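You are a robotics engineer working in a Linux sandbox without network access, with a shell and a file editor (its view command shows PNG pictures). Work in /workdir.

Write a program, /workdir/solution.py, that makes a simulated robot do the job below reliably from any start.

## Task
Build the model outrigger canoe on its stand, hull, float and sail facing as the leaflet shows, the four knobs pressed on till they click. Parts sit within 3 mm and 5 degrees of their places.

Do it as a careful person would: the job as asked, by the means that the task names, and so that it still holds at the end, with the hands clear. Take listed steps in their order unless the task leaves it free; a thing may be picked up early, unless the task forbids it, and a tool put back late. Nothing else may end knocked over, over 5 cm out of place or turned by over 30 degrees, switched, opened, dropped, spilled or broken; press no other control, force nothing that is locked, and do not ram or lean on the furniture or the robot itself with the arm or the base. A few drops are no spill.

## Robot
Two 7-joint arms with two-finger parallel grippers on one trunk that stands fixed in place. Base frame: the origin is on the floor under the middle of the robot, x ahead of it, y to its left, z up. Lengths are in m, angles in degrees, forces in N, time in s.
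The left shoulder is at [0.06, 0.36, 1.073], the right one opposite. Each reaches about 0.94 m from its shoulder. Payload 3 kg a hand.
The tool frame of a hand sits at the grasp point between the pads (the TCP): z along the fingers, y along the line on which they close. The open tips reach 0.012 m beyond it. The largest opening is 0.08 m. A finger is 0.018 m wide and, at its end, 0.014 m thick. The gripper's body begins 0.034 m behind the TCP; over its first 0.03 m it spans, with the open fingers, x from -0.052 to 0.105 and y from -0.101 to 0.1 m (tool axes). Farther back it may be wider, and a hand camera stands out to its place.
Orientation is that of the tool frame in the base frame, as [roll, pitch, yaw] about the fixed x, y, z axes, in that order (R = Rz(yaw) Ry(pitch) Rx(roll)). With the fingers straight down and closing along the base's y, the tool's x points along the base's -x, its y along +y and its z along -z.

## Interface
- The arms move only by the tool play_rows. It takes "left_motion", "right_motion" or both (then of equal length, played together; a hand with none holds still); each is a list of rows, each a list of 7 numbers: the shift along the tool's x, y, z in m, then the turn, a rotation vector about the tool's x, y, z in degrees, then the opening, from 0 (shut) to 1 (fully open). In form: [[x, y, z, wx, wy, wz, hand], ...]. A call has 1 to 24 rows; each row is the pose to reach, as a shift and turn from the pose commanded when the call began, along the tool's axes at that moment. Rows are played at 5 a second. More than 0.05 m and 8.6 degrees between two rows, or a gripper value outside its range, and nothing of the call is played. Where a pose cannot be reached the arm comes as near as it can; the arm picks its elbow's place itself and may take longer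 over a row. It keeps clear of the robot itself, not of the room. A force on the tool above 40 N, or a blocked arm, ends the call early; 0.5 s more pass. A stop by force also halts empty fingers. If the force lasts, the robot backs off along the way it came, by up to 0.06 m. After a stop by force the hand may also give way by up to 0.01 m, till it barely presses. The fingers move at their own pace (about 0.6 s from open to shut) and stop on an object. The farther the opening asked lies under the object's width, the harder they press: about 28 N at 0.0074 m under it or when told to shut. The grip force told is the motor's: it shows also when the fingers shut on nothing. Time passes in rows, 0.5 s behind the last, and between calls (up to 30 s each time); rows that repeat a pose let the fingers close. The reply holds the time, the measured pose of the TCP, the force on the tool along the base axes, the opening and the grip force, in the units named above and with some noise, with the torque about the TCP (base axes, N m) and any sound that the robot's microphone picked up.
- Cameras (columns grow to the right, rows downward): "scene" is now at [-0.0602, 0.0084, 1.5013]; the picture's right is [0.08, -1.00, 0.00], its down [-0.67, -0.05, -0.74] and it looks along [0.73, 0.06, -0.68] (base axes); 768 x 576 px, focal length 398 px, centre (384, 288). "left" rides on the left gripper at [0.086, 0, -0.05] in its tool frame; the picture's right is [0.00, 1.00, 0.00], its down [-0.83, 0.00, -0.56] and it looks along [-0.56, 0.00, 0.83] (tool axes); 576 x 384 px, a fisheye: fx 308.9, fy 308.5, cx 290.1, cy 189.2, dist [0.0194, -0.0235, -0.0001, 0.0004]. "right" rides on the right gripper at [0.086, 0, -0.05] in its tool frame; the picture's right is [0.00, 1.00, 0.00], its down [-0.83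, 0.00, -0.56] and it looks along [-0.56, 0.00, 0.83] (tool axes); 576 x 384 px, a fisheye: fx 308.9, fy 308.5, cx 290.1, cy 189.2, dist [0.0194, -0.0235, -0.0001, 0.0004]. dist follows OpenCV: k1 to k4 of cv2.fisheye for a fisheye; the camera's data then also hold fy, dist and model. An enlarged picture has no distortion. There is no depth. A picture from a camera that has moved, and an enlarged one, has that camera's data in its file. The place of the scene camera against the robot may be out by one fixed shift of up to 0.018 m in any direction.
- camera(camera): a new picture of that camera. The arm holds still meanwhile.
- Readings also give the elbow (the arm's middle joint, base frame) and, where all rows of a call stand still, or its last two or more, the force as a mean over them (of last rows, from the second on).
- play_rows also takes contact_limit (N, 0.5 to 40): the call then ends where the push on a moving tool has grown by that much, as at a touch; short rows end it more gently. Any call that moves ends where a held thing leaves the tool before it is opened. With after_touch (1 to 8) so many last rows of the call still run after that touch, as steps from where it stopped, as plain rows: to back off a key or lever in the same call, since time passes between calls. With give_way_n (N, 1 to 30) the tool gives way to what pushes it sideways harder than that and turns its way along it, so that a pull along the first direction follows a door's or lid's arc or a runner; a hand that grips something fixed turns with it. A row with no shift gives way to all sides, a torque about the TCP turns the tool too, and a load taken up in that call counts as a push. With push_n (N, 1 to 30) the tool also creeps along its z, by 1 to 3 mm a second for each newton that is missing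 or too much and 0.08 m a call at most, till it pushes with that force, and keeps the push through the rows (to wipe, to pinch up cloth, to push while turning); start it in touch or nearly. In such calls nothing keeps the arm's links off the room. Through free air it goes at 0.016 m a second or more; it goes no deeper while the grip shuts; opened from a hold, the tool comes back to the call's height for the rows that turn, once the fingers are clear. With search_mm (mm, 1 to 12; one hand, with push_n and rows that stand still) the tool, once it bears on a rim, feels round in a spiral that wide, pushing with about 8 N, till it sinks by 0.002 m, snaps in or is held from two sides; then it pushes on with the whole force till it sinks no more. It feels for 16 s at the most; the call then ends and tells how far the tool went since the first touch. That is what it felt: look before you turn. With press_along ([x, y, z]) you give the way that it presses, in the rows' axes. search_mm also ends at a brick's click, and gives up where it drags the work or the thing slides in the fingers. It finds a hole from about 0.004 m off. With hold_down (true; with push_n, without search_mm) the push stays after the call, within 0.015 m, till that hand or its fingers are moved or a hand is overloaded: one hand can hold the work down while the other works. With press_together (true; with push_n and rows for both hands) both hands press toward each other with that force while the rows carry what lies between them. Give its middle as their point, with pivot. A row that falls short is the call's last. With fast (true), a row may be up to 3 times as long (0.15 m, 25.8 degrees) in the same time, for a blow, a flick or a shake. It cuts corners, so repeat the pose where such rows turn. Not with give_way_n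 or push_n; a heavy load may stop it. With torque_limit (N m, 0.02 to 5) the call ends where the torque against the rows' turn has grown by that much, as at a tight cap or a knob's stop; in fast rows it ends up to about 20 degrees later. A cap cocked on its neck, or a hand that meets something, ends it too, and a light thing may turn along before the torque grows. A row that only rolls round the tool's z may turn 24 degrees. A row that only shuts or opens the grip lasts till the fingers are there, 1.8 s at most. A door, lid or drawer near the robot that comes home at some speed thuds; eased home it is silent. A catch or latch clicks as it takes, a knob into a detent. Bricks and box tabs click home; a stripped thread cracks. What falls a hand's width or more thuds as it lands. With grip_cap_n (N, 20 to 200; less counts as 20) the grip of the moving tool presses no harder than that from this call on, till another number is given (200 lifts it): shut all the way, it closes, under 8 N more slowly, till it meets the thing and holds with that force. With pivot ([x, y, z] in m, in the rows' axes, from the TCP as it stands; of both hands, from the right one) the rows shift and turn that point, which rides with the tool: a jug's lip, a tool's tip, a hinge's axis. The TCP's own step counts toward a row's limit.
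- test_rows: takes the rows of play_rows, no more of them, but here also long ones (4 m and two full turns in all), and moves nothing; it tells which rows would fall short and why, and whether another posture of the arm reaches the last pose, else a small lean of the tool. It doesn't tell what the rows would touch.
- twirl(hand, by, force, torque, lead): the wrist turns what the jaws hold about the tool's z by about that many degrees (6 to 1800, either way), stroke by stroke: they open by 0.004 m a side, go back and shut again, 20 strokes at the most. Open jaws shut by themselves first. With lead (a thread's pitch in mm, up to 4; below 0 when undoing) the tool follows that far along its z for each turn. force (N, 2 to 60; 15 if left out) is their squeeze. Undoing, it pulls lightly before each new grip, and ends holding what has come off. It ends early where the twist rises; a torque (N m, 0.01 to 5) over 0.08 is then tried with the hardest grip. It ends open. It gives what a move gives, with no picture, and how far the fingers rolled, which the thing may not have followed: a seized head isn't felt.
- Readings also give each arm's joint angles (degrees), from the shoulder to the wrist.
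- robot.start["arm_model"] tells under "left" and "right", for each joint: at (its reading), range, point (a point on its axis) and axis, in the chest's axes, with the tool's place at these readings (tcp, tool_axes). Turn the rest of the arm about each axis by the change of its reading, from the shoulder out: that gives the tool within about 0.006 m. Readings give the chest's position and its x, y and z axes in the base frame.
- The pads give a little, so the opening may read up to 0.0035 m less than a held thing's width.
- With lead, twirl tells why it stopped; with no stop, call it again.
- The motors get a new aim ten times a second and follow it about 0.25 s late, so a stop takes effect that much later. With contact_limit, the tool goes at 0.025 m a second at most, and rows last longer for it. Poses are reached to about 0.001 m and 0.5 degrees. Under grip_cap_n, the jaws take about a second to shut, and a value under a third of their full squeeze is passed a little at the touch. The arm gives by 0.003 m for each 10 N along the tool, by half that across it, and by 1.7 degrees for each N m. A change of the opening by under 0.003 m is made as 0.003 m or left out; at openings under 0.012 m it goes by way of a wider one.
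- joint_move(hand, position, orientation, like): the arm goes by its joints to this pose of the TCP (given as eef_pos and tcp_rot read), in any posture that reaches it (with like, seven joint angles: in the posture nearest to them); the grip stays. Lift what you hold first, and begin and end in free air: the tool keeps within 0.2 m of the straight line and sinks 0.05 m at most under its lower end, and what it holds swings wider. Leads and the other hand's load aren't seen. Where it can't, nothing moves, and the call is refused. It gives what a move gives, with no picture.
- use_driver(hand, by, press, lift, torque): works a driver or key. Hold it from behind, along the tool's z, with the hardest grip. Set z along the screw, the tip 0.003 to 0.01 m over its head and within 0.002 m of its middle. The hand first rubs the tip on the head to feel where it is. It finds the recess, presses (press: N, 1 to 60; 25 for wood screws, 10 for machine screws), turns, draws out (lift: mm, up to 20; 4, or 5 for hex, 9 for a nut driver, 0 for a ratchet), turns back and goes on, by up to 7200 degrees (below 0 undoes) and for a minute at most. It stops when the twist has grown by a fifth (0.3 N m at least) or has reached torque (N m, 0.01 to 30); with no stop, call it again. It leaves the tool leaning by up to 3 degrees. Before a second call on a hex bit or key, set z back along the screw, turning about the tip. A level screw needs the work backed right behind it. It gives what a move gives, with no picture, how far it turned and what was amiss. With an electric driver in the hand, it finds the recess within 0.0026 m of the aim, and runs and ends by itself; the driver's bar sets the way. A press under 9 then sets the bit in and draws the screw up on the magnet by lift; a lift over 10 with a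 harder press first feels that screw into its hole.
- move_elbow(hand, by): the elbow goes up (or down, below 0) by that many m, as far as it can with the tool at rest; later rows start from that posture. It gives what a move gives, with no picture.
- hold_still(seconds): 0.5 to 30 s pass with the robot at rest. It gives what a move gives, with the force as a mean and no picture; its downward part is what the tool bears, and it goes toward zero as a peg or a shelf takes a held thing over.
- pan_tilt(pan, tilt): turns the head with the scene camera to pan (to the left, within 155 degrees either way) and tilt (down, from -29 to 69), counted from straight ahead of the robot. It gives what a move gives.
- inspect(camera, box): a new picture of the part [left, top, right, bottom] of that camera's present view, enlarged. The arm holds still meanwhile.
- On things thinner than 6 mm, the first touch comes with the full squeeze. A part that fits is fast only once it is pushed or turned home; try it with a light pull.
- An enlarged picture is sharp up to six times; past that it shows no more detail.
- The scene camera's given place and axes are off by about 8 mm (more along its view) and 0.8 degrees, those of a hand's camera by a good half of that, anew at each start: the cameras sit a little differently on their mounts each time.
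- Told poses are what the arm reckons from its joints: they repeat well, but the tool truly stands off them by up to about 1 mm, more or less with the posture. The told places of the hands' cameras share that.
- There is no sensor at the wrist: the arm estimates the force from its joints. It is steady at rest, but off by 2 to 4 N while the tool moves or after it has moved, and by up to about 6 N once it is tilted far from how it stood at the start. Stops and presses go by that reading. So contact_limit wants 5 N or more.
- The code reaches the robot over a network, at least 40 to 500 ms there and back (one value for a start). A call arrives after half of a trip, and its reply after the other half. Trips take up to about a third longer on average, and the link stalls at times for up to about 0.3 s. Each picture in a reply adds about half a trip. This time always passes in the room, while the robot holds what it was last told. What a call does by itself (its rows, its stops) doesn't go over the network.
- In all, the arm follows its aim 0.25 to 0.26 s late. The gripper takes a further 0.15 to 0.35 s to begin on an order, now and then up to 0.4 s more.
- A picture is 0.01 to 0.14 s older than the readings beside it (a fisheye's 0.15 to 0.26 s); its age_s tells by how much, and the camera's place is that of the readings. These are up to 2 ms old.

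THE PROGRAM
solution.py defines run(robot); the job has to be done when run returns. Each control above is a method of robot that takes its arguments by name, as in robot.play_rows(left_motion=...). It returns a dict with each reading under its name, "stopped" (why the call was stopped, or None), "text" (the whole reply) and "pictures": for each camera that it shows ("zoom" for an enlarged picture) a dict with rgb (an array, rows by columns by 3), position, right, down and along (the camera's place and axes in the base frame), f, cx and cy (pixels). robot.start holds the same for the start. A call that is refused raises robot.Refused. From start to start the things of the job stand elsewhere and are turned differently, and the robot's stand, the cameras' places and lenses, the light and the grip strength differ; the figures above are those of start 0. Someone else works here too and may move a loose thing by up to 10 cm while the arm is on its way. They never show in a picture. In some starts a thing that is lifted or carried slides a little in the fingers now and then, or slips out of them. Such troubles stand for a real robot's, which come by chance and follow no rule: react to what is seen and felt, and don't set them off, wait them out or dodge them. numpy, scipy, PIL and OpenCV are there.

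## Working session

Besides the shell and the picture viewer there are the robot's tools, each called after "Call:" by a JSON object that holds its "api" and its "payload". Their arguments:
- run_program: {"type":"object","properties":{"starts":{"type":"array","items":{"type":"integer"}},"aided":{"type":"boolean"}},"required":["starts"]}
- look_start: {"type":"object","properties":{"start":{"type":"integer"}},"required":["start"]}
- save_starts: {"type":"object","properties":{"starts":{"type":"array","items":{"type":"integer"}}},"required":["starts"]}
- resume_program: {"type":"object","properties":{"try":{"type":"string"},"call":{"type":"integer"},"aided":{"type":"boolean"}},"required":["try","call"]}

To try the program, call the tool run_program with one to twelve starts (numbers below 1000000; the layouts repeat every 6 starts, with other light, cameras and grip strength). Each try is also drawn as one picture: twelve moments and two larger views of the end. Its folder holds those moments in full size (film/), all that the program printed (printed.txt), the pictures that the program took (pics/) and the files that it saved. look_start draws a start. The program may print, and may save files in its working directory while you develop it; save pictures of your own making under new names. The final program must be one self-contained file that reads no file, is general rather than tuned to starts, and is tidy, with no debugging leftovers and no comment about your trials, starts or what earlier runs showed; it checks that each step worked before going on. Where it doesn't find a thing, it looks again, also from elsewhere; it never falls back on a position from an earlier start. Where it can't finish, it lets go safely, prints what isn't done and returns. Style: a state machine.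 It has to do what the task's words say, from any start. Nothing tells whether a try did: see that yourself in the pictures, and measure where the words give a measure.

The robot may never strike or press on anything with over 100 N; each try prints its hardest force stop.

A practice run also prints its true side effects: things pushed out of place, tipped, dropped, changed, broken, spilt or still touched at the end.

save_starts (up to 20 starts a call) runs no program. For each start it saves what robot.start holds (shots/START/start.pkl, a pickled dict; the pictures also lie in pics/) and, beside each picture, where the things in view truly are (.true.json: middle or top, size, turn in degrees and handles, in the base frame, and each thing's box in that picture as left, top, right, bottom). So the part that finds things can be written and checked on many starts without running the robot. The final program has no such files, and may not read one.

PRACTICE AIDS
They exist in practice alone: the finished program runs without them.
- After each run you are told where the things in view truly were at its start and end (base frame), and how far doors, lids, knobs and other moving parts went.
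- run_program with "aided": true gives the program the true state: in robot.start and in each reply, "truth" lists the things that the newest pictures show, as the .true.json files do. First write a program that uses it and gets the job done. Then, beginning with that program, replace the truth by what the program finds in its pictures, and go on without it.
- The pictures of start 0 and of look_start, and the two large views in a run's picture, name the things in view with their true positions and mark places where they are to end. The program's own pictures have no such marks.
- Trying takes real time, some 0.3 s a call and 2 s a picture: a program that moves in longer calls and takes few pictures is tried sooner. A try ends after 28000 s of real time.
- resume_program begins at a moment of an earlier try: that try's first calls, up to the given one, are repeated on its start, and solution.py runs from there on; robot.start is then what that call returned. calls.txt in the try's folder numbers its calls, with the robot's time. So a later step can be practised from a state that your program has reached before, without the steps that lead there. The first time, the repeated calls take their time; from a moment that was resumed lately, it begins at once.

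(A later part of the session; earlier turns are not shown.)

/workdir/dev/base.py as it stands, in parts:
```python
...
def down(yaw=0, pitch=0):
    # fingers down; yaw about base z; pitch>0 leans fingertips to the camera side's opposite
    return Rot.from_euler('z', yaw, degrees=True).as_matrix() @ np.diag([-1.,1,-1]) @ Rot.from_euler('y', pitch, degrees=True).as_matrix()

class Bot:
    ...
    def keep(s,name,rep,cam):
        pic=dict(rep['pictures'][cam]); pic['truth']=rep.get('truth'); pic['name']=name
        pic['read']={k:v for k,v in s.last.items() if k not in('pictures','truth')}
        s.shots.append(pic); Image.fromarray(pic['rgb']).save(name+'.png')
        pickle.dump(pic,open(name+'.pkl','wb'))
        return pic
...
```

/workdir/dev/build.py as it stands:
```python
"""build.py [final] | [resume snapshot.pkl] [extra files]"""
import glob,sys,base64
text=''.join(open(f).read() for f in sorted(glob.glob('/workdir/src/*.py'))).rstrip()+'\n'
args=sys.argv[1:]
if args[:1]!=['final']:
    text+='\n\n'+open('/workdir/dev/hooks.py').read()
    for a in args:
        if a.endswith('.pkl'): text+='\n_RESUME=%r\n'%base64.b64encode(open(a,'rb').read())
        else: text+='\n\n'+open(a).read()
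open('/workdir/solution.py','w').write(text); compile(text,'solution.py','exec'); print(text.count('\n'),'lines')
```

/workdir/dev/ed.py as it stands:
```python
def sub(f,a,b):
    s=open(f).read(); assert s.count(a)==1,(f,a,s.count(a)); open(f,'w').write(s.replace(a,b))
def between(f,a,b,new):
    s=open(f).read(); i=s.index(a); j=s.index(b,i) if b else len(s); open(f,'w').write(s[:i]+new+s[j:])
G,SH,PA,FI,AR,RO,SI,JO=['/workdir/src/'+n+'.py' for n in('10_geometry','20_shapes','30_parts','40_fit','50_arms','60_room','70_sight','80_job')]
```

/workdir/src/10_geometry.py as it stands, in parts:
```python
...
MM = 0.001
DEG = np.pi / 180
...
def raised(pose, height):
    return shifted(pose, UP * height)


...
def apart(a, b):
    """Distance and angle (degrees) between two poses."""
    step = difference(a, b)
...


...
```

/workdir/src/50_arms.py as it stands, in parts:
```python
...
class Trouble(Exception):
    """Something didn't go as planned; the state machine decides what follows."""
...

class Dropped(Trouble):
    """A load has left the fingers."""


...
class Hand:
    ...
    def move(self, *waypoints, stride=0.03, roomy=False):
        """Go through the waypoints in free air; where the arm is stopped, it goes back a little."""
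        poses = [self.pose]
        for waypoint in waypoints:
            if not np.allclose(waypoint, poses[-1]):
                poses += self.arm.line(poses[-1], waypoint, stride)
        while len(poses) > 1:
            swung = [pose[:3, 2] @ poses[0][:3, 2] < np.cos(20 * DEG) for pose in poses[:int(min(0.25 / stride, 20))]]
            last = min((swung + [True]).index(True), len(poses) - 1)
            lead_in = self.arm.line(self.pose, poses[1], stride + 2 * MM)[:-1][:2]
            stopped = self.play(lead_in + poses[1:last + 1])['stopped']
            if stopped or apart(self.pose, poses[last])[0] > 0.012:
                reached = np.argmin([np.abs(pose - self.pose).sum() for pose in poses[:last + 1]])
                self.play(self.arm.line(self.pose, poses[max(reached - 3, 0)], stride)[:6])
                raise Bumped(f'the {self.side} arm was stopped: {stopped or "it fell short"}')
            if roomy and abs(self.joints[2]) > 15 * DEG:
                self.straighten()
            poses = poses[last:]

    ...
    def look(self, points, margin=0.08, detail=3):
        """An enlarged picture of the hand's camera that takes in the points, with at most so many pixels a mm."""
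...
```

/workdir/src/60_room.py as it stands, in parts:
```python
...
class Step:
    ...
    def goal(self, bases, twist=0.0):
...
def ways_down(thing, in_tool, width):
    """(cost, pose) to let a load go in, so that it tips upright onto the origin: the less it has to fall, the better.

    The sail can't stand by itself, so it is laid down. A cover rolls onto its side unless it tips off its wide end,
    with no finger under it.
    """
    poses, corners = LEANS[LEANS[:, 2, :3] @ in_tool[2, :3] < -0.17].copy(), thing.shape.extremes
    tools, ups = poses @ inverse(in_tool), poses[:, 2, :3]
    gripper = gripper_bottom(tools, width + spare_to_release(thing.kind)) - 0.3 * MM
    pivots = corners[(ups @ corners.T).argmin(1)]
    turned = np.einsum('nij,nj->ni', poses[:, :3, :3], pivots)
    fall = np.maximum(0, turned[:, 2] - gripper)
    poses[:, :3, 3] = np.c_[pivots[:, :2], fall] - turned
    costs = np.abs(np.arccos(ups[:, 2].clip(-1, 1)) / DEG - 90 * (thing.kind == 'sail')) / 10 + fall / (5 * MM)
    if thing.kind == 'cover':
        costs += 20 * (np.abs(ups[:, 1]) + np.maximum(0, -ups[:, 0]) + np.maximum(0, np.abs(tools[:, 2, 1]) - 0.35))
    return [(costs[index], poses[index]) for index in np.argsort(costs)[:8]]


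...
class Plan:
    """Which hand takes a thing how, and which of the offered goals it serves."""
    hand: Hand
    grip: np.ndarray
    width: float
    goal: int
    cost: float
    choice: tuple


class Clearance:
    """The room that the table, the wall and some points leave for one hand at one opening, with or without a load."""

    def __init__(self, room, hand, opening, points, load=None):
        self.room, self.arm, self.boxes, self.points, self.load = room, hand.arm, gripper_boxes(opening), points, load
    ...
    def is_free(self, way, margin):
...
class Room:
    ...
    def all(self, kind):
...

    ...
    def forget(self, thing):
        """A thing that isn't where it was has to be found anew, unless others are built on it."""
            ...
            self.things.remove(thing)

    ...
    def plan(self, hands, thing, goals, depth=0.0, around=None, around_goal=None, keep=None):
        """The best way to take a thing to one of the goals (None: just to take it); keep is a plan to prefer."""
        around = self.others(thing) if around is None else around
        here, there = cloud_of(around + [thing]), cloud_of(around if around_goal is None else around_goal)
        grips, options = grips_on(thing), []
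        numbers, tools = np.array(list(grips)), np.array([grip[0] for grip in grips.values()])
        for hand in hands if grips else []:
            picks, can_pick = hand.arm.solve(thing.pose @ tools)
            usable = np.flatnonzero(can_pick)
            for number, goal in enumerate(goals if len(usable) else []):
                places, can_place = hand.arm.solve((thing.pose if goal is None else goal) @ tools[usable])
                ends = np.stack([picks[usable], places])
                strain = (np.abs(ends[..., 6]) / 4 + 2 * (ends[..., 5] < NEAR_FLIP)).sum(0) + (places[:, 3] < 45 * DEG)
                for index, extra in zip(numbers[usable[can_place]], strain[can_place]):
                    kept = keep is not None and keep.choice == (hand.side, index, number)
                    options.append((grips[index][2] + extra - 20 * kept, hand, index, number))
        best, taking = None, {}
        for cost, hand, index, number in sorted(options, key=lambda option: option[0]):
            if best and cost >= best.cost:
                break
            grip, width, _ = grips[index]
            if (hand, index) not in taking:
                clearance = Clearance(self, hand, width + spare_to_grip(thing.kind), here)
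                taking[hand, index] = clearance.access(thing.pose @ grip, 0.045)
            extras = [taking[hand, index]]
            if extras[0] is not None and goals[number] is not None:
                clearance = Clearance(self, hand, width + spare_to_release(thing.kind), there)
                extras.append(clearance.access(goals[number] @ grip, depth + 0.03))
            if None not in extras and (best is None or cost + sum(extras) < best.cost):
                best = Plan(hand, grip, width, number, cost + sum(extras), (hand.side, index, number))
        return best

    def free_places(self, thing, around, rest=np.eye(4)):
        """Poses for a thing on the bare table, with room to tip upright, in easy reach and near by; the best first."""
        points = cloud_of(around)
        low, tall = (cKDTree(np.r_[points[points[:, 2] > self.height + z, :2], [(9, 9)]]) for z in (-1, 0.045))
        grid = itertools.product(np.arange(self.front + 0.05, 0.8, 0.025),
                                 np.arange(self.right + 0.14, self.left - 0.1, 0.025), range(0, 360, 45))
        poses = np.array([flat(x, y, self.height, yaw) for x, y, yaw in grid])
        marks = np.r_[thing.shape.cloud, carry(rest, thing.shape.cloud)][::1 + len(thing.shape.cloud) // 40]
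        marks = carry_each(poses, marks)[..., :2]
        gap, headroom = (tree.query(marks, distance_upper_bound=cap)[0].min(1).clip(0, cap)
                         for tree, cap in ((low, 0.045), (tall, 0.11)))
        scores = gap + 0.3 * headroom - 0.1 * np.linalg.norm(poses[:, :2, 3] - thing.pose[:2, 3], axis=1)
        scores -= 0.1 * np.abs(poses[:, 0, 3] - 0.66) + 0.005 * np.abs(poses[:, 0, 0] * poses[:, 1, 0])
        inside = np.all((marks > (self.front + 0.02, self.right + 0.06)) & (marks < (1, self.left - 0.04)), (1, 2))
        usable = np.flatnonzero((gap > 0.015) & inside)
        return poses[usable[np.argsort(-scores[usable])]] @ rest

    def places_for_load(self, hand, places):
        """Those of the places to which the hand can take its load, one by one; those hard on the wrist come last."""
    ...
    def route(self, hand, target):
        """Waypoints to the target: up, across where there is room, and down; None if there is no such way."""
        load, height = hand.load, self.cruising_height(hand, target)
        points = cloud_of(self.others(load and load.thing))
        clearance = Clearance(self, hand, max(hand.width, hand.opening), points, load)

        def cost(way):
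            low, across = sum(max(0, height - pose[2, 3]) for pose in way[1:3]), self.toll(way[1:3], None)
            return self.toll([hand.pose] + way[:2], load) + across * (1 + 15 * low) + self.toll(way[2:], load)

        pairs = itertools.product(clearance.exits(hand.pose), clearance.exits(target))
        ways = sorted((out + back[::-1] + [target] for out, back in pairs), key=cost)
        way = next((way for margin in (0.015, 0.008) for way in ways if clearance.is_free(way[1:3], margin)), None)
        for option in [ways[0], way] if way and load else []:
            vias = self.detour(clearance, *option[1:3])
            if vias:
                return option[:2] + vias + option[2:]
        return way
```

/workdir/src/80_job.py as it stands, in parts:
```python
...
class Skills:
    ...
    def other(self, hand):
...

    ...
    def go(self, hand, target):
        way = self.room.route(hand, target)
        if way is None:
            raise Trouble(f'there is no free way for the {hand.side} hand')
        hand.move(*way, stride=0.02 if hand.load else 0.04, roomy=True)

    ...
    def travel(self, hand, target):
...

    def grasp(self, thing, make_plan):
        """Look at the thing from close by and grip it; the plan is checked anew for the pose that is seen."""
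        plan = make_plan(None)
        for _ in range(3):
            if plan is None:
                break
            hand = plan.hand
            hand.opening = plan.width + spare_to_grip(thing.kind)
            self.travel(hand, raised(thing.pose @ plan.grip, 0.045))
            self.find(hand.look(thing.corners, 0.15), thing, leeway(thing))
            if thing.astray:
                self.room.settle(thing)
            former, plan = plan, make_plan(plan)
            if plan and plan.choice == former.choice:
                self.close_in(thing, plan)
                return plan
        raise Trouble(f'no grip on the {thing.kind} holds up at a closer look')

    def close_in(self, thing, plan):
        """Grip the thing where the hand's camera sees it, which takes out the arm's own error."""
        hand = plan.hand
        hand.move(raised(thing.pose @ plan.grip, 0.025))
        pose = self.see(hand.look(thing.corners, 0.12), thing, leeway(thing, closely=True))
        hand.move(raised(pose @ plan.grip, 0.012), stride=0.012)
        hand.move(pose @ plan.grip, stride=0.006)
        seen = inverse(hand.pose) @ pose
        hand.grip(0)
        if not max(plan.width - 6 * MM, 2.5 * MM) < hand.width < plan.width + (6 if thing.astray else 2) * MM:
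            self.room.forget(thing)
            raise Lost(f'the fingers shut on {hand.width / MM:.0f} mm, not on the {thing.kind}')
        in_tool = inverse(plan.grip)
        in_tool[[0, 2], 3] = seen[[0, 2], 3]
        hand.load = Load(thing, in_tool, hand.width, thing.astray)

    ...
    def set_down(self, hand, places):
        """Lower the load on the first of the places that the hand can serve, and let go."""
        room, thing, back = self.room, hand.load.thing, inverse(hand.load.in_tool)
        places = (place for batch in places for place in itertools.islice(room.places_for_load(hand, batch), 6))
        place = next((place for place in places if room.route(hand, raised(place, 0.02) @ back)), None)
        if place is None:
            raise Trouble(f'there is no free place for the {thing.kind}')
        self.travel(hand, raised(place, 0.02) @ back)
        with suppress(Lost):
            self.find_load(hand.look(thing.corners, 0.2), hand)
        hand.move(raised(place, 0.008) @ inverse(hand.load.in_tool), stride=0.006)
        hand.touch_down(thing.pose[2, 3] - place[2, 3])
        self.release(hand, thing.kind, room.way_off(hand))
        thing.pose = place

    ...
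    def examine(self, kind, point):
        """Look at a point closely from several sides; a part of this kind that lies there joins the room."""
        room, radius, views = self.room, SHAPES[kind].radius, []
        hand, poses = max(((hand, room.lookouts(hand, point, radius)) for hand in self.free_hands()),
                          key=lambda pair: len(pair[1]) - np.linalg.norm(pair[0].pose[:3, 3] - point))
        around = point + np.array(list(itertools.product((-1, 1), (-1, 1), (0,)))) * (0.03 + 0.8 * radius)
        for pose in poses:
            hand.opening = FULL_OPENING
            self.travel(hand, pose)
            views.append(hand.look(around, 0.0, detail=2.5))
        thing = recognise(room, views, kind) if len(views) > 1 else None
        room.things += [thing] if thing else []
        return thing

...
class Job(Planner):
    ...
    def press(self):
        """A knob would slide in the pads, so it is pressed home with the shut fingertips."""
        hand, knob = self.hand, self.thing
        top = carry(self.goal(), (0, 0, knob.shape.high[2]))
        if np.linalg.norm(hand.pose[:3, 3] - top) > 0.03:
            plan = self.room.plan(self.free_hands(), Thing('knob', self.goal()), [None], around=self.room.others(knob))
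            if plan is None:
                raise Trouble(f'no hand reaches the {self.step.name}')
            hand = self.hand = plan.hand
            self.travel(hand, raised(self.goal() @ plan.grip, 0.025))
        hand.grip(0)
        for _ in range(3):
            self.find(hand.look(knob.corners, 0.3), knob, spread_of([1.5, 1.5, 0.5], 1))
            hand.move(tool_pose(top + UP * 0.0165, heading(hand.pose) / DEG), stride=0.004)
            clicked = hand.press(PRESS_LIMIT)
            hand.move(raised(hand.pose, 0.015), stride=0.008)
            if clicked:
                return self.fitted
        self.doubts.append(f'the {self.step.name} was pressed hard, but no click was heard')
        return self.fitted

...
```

```bash
cd /workdir; cp -r src dev/src_v7; cat > /tmp/e.py <<'E'
exec(open('/workdir/dev/ed.py').read())
# shorter calls where the tool turns
sub(AR,"""            swung = [pose[:3, 2] @ poses[0][:3, 2] < np.cos(20 * DEG) for pose in poses[:int(min(0.25 / stride, 20))]]
""","""            swung = [pose[:3, 2] @ poses[0][:3, 2] < np.cos(13 * DEG) or apart(pose, poses[0])[1] > 42
                     for pose in poses[:int(min(0.25 / stride, 20))]]
""")
sub(AR,'''        """Go through the waypoints in free air; where the arm is stopped, it goes back a little."""
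''','''        """Go through the waypoints in free air; where the arm is stopped, it goes back a little.

        The way is cut into short calls, so that the elbow can be put right between them where there is room.
        """
''')
sub(AR,'''class Dropped(Trouble):''','''class Blocked(Trouble):
    """There is no free way to a pose."""


class Dropped(Trouble):''')
sub(JO,"raise Trouble(f'there is no free way for the {hand.side} hand')","raise Blocked(f'there is no free way for the {hand.side} hand')")
sub(JO,"""            self.travel(hand, pose)
            views.append(hand.look(around, 0.0, detail=2.5))
""","""            with suppress(Blocked):
                self.travel(hand, pose)
                views.append(hand.look(around, 0.0, detail=2.5))
""")
# like plans
sub(RO,'''    cost: float
    choice: tuple
''','''    cost: float
    tool: np.ndarray

    def is_like(self, hand, tool, width):
        """Whether that is about the same grip, so that the hand can go straight from the one to the other."""
        distance, angle = apart(tool, self.tool)
        return hand is self.hand and width == self.width and distance < 14 * MM and angle < 17
''')
sub(RO,"""            usable = np.flatnonzero(can_pick)
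""","""            usable = np.flatnonzero(can_pick)
            kept = {index: bool(keep) and keep.is_like(hand, thing.pose @ grips[index][0], grips[index][1])
                    for index in numbers[usable]}
""")
sub(RO,"""                    kept = keep is not None and keep.choice == (hand.side, index, number)
                    options.append((grips[index][2] + extra - 20 * kept, hand, index, number))
""","""                    options.append((grips[index][2] + extra - 20 * kept[index], hand, index, number))
""")
sub(RO,"cost + sum(extras), (hand.side, index, number))","cost + sum(extras), thing.pose @ grip)")
sub(JO,"self.travel(hand, raised(thing.pose @ plan.grip, 0.045))","self.travel(hand, raised(plan.tool, 0.045))")
sub(JO,"""            if plan and plan.choice == former.choice:
                self.close_in(thing, plan)
                return plan
""","""            if plan and former.is_like(plan.hand, plan.tool, plan.width):
                self.close_in(thing, plan)
                return plan
        if thing.astray:
            self.room.forget(thing)
""")
sub(JO,"        hand.move(raised(thing.pose @ plan.grip, 0.025))\n","        hand.move(raised(plan.tool, 0.025))\n")
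sub(JO,"self.travel(hand, raised(self.goal() @ plan.grip, 0.025))","self.travel(hand, raised(plan.tool, 0.025))")
# the seat goes by its side
sub(RO,"""    if thing.kind == 'cover':
        costs += 20 * (np.abs(ups[:, 1]) + np.maximum(0, -ups[:, 0]) + np.maximum(0, np.abs(tools[:, 2, 1]) - 0.35))
""","""    if thing.kind in ('cover', 'seat'):
        costs += 20 * np.abs(ups[:, 1])
    if thing.kind == 'cover':
        costs += 20 * (np.maximum(0, -ups[:, 0]) + np.maximum(0, np.abs(tools[:, 2, 1]) - 0.35))
""")
sub(RO,"""    The sail can't stand by itself, so it is laid down. A cover rolls onto its side unless it tips off its wide end,
    with no finger under it.
""","""    The sail can't stand by itself, so it is laid down. A seat tips well over its long side only. A cover rolls onto
    its side unless it tips off its wide end, with no finger under it.
""")
# away from the wall
sub(RO,"""        inside = np.all((marks >""","""        scores -= 0.2 * thing.astray * np.maximum(0, self.right + 0.28 - poses[:, 1, 3])
        inside = np.all((marks >""")
sub(RO,"""        way = next((way for margin in (0.015, 0.008) for way in ways if clearance.is_free(way[1:3], margin)), None)
""","""        ways = ways[:60] + ways[60::7]
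        way = next((way for margin in (0.015, 0.008) for way in ways if clearance.is_free(way[1:3], margin)), None)
""")
sub(JO,"itertools.islice(room.places_for_load(hand, batch), 6))","itertools.islice(room.places_for_load(hand, batch), 4))")
E
python3 /tmp/e.py; grep -n "choice" src/*.py dev/*.py | grep -v random | head; awk 'length>120' src/*.py; cat dev/rests.py; export OMP_NUM_THREADS=1 OPENBLAS_NUM_THREADS=1; python3 dev/rests.py seat
```

```text
"""rests.py kinds: stable rest poses of the parts, and the grips on each"""
exec(open('/workdir/dev/lib.py').read())
import collections
def com(shape):
    v=np.array([ConvexHull(b[0]).volume for b in shape.blocks]); return v@np.array([b[0].mean(0) for b in shape.blocks])/v.sum()
def settle(shape,R,r):
    c=com(shape); E=shape.extremes-c; h=lambda Rs:-(Rs[:,2]@E.T).min(1)
    for size in [0.03]*120+[0.01]*30+[0.002]*30:
        Rs=Rotation.from_rotvec(r.normal(size=(40,3))*[size,size,0]).as_matrix()@R; Rs[0]=R; R=Rs[h(Rs).argmin()]
    return R
def rests(kind,n=120):
    r=np.random.default_rng(0); out=[]
    for R in Rotation.random(n,random_state=r).as_matrix():
        R=settle(SHAPES[kind],R,r); up=R[2].copy()
        if kind=='knob': up=np.array([np.hypot(*up[:2]),0,up[2]])
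        for o in out:
            if o[0]@up>np.cos(6*DEG): o[2]+=1; break
        else: out.append([up,R,1])
    return sorted(out,key=lambda o:-o[2])
if __name__=='__main__':
  J=job_from('runs/049_start53/s0265_choose.pkl'); Rm=J.room
  for kind in sys.argv[1:]:
    for up,R,n in rests(kind):
        res=[]
        for yaw in range(0,360,90):
            p=frame((0.68,0.42,0),turn('z',yaw)@R); p[2,3]=0.74-(SHAPES[kind].extremes@p[2,:3]).min()
            t=Thing(kind,p,astray=True); pl=Rm.plan(J.free_hands(),t,[None],around=[])
            if pl:
                cost,way=ways_down(t,inverse(pl.grip),pl.width)[0]; res.append(f'{pl.width*1e3:.0f}mm>{lean_of(way):.0f} {way[2,:2].round(1)} f{lowest(way[None],t.shape.extremes)[0]*1e3:.0f}')
            else: res.append('NONE')
        print(kind,up.round(2),'n',n,'lean %.0f'%lean_of(p),'grips',len(grips_on(t)),res,flush=True)
seat [-0. -0.  1.] n 44 lean 0 grips 268 ['48mm>0 [0. 0.] f0', '22mm>0 [0. 0.] f0', '48mm>0 [0. 0.] f0', '22mm>0 [0. 0.] f0']
seat [-0.  0. -1.] n 29 lean 180 grips 100 ['48mm>110 [0.9 0. ] f0', '48mm>110 [-0.9  0. ] f0', '48mm>110 [0.9 0. ] f0', '48mm>110 [0.9 0. ] f0']
seat [-0.98  0.    0.2 ] n 28 lean 79 grips 128 ['48mm>10 [-0.2  0. ] f2', '48mm>20 [-0.3  0. ] f0', '48mm>10 [-0.2  0. ] f2', '48mm>10 [-0.2  0. ] f2']
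seat [0.98 0.   0.2 ] n 19 lean 79 grips 126 ['48mm>10 [0.2 0. ] f4', '48mm>10 [0.2 0. ] f0', '48mm>10 [0.2 0. ] f0', '48mm>10 [0.2 0. ] f0']
```

```bash
cd /workdir; cat dev/stop.py; python3 dev/build.py runs/050_start53/s0265_choose.pkl dev/stop.py; export OMP_NUM_THREADS=1 OPENBLAS_NUM_THREADS=1; (timeout 560 python3 dev/sim.py 0 5 > /tmp/sim1.txt 2>&1 &) ; python3 dev/rests.py cover
```

```text
_fitted=Job.fitted
def _f(self):
    _fitted(self); print('fitted',self.step.name); return None
_f.__name__='fitted'; Job.fitted=_f
PATIENCE=20
2512 lines
cover [-0. -0.  1.] n 46 lean 0 grips 181 ['8mm>0 [0. 0.] f0', '8mm>0 [0. 0.] f0', '8mm>0 [0. 0.] f0', '8mm>0 [0. 0.] f0']
cover [-0.22 -0.98  0.  ] n 28 lean 90 grips 149 ['11mm>73 [ 0.9 -0.3] f0', '11mm>71 [ 0.9 -0.1] f0', '11mm>80 [1. 0.] f0', '11mm>80 [1. 0.] f0']
cover [-0.22  0.98  0.01] n 27 lean 90 grips 146 ['11mm>80 [1. 0.] f3', '11mm>80 [1. 0.] f3', '11mm>71 [0.9 0.1] f4', '11mm>80 [1. 0.] f3']
cover [ 0.36  0.   -0.93] n 19 lean 159 grips 167 ['8mm>60 [0.9 0. ] f0', '8mm>50 [0.8 0. ] f1', '8mm>80 [1. 0.] f0', '8mm>50 [0.8 0. ] f1']
```

Call:
{"api": "resume_program", "payload": {"try": "050_start53", "call": 265}}

```text
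start 53: the program ran to its end; ended at 608 s after 115 calls; force stops 0; side effects: none; picture: runs/052_start53/film.png
truly, at the start (base frame, m): canoe stand middle [0.806, 0.091, 0.751], turned -96.0 degrees; canoe hull middle [0.654, 0.05, 0.772], turned -95.0 degrees; outrigger float middle [0.806, 0.269, 0.772], turned 2.0 degrees; canoe sail middle [0.859, -0.279, 0.859], turned -175.0 degrees; deck cover middle [0.792, 0.344, 0.763], turned 170.0 degrees; canoe seat middle [0.631, 0.345, 0.749], turned -79.0 degrees; cross boom middle [0.801, -0.088, 0.745], turned 0.0 degrees; deck cover middle [0.804, 0.452, 0.763], turned 34.0 degrees; canoe seat middle [0.668, 0.4, 0.749], turned -81.0 degrees; cross boom middle [0.855, -0.143, 0.745], turned 6.0 degrees; boom knob middle [0.755, -0.181, 0.747], turned -156.0 degrees; boom knob middle [0.629, -0.207, 0.747], turned 170.0 degrees; boom knob middle [0.807, -0.208, 0.747], turned -161.0 degrees; boom knob middle [0.673, -0.229, 0.747], turned 167.0 degrees; mast holder middle [0.798, -0.285, 0.756], turned -175.0 degrees
truly, at the end (base frame, m): canoe stand middle [0.629, 0.093, 0.751], turned -90.0 degrees; canoe hull middle [0.674, 0.093, 0.789], turned -90.0 degrees; outrigger float middle [0.579, 0.094, 0.789], turned -90.0 degrees; canoe sail middle [0.859, -0.279, 0.859], turned -175.0 degrees; deck cover middle [0.674, 0.241, 0.826], turned 89.0 degrees; canoe seat middle [0.631, 0.345, 0.749], turned -79.0 degrees; cross boom middle [0.801, -0.088, 0.745], turned 0.0 degrees; deck cover middle [0.673, -0.055, 0.826], turned -90.0 degrees; canoe seat middle [0.668, 0.399, 0.749], turned -84.0 degrees; cross boom middle [0.855, -0.143, 0.745], turned 6.0 degrees; boom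 knob middle [0.755, -0.181, 0.747], turned -156.0 degrees; boom knob middle [0.629, -0.207, 0.747], turned 170.0 degrees; boom knob middle [0.807, -0.208, 0.747], turned -161.0 degrees; boom knob middle [0.673, -0.229, 0.747], turned 167.0 degrees
fitted stern cover
```

```bash
cd /workdir; grep -E "^==|SAY|RECOG|DROP" runs/052_start53/log.txt | cut -c1-200; cat /tmp/sim1.txt
```

```text
== choose stern cover (call 265, 1s cpu)
== pick_aside stern cover (call 265, 1s cpu)
== put_down stern cover (call 285, 4s cpu)
== look_again stern cover (call 302, 9s cpu)
   RECOGNISE cover [5, 6, 7, 8] (array([661. , 478.4, 763. ]), 'lean 0', False)
== choose stern cover (call 331, 19s cpu)
== pick stern cover (call 331, 19s cpu)
== bring stern cover (call 352, 21s cpu)
== align stern cover (call 362, 24s cpu)
== enter stern cover (call 372, 25s cpu)
== seat stern cover (call 375, 26s cpu)
== check stern cover (call 378, 26s cpu)
== fitted stern cover (call 380, 26s cpu)
0 OK 85 [] slide_stand:
1 OK 100 [] slide_stand:
2 OK 108 [] p_aside:float [l 8/0] p_aside:knob [r 16/0] slide_stand:
3 OK 112 [] slide_stand:
4 OK 83 [] slide_stand:
```

```bash
cd /workdir; export OMP_NUM_THREADS=1 OPENBLAS_NUM_THREADS=1; cat /tmp/sim1.txt; python3 dev/build.py; nohup python3 dev/sim.py 100 119 drop=cover,seat,boom,knob,float > /tmp/sim2.txt 2>&1 &
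sleep 1
```

```text
0 OK 85 [] slide_stand:
1 OK 100 [] slide_stand:
2 OK 108 [] p_aside:float [l 8/0] p_aside:knob [r 16/0] slide_stand:
3 OK 112 [] slide_stand:
4 OK 83 [] slide_stand:
2503 lines
```

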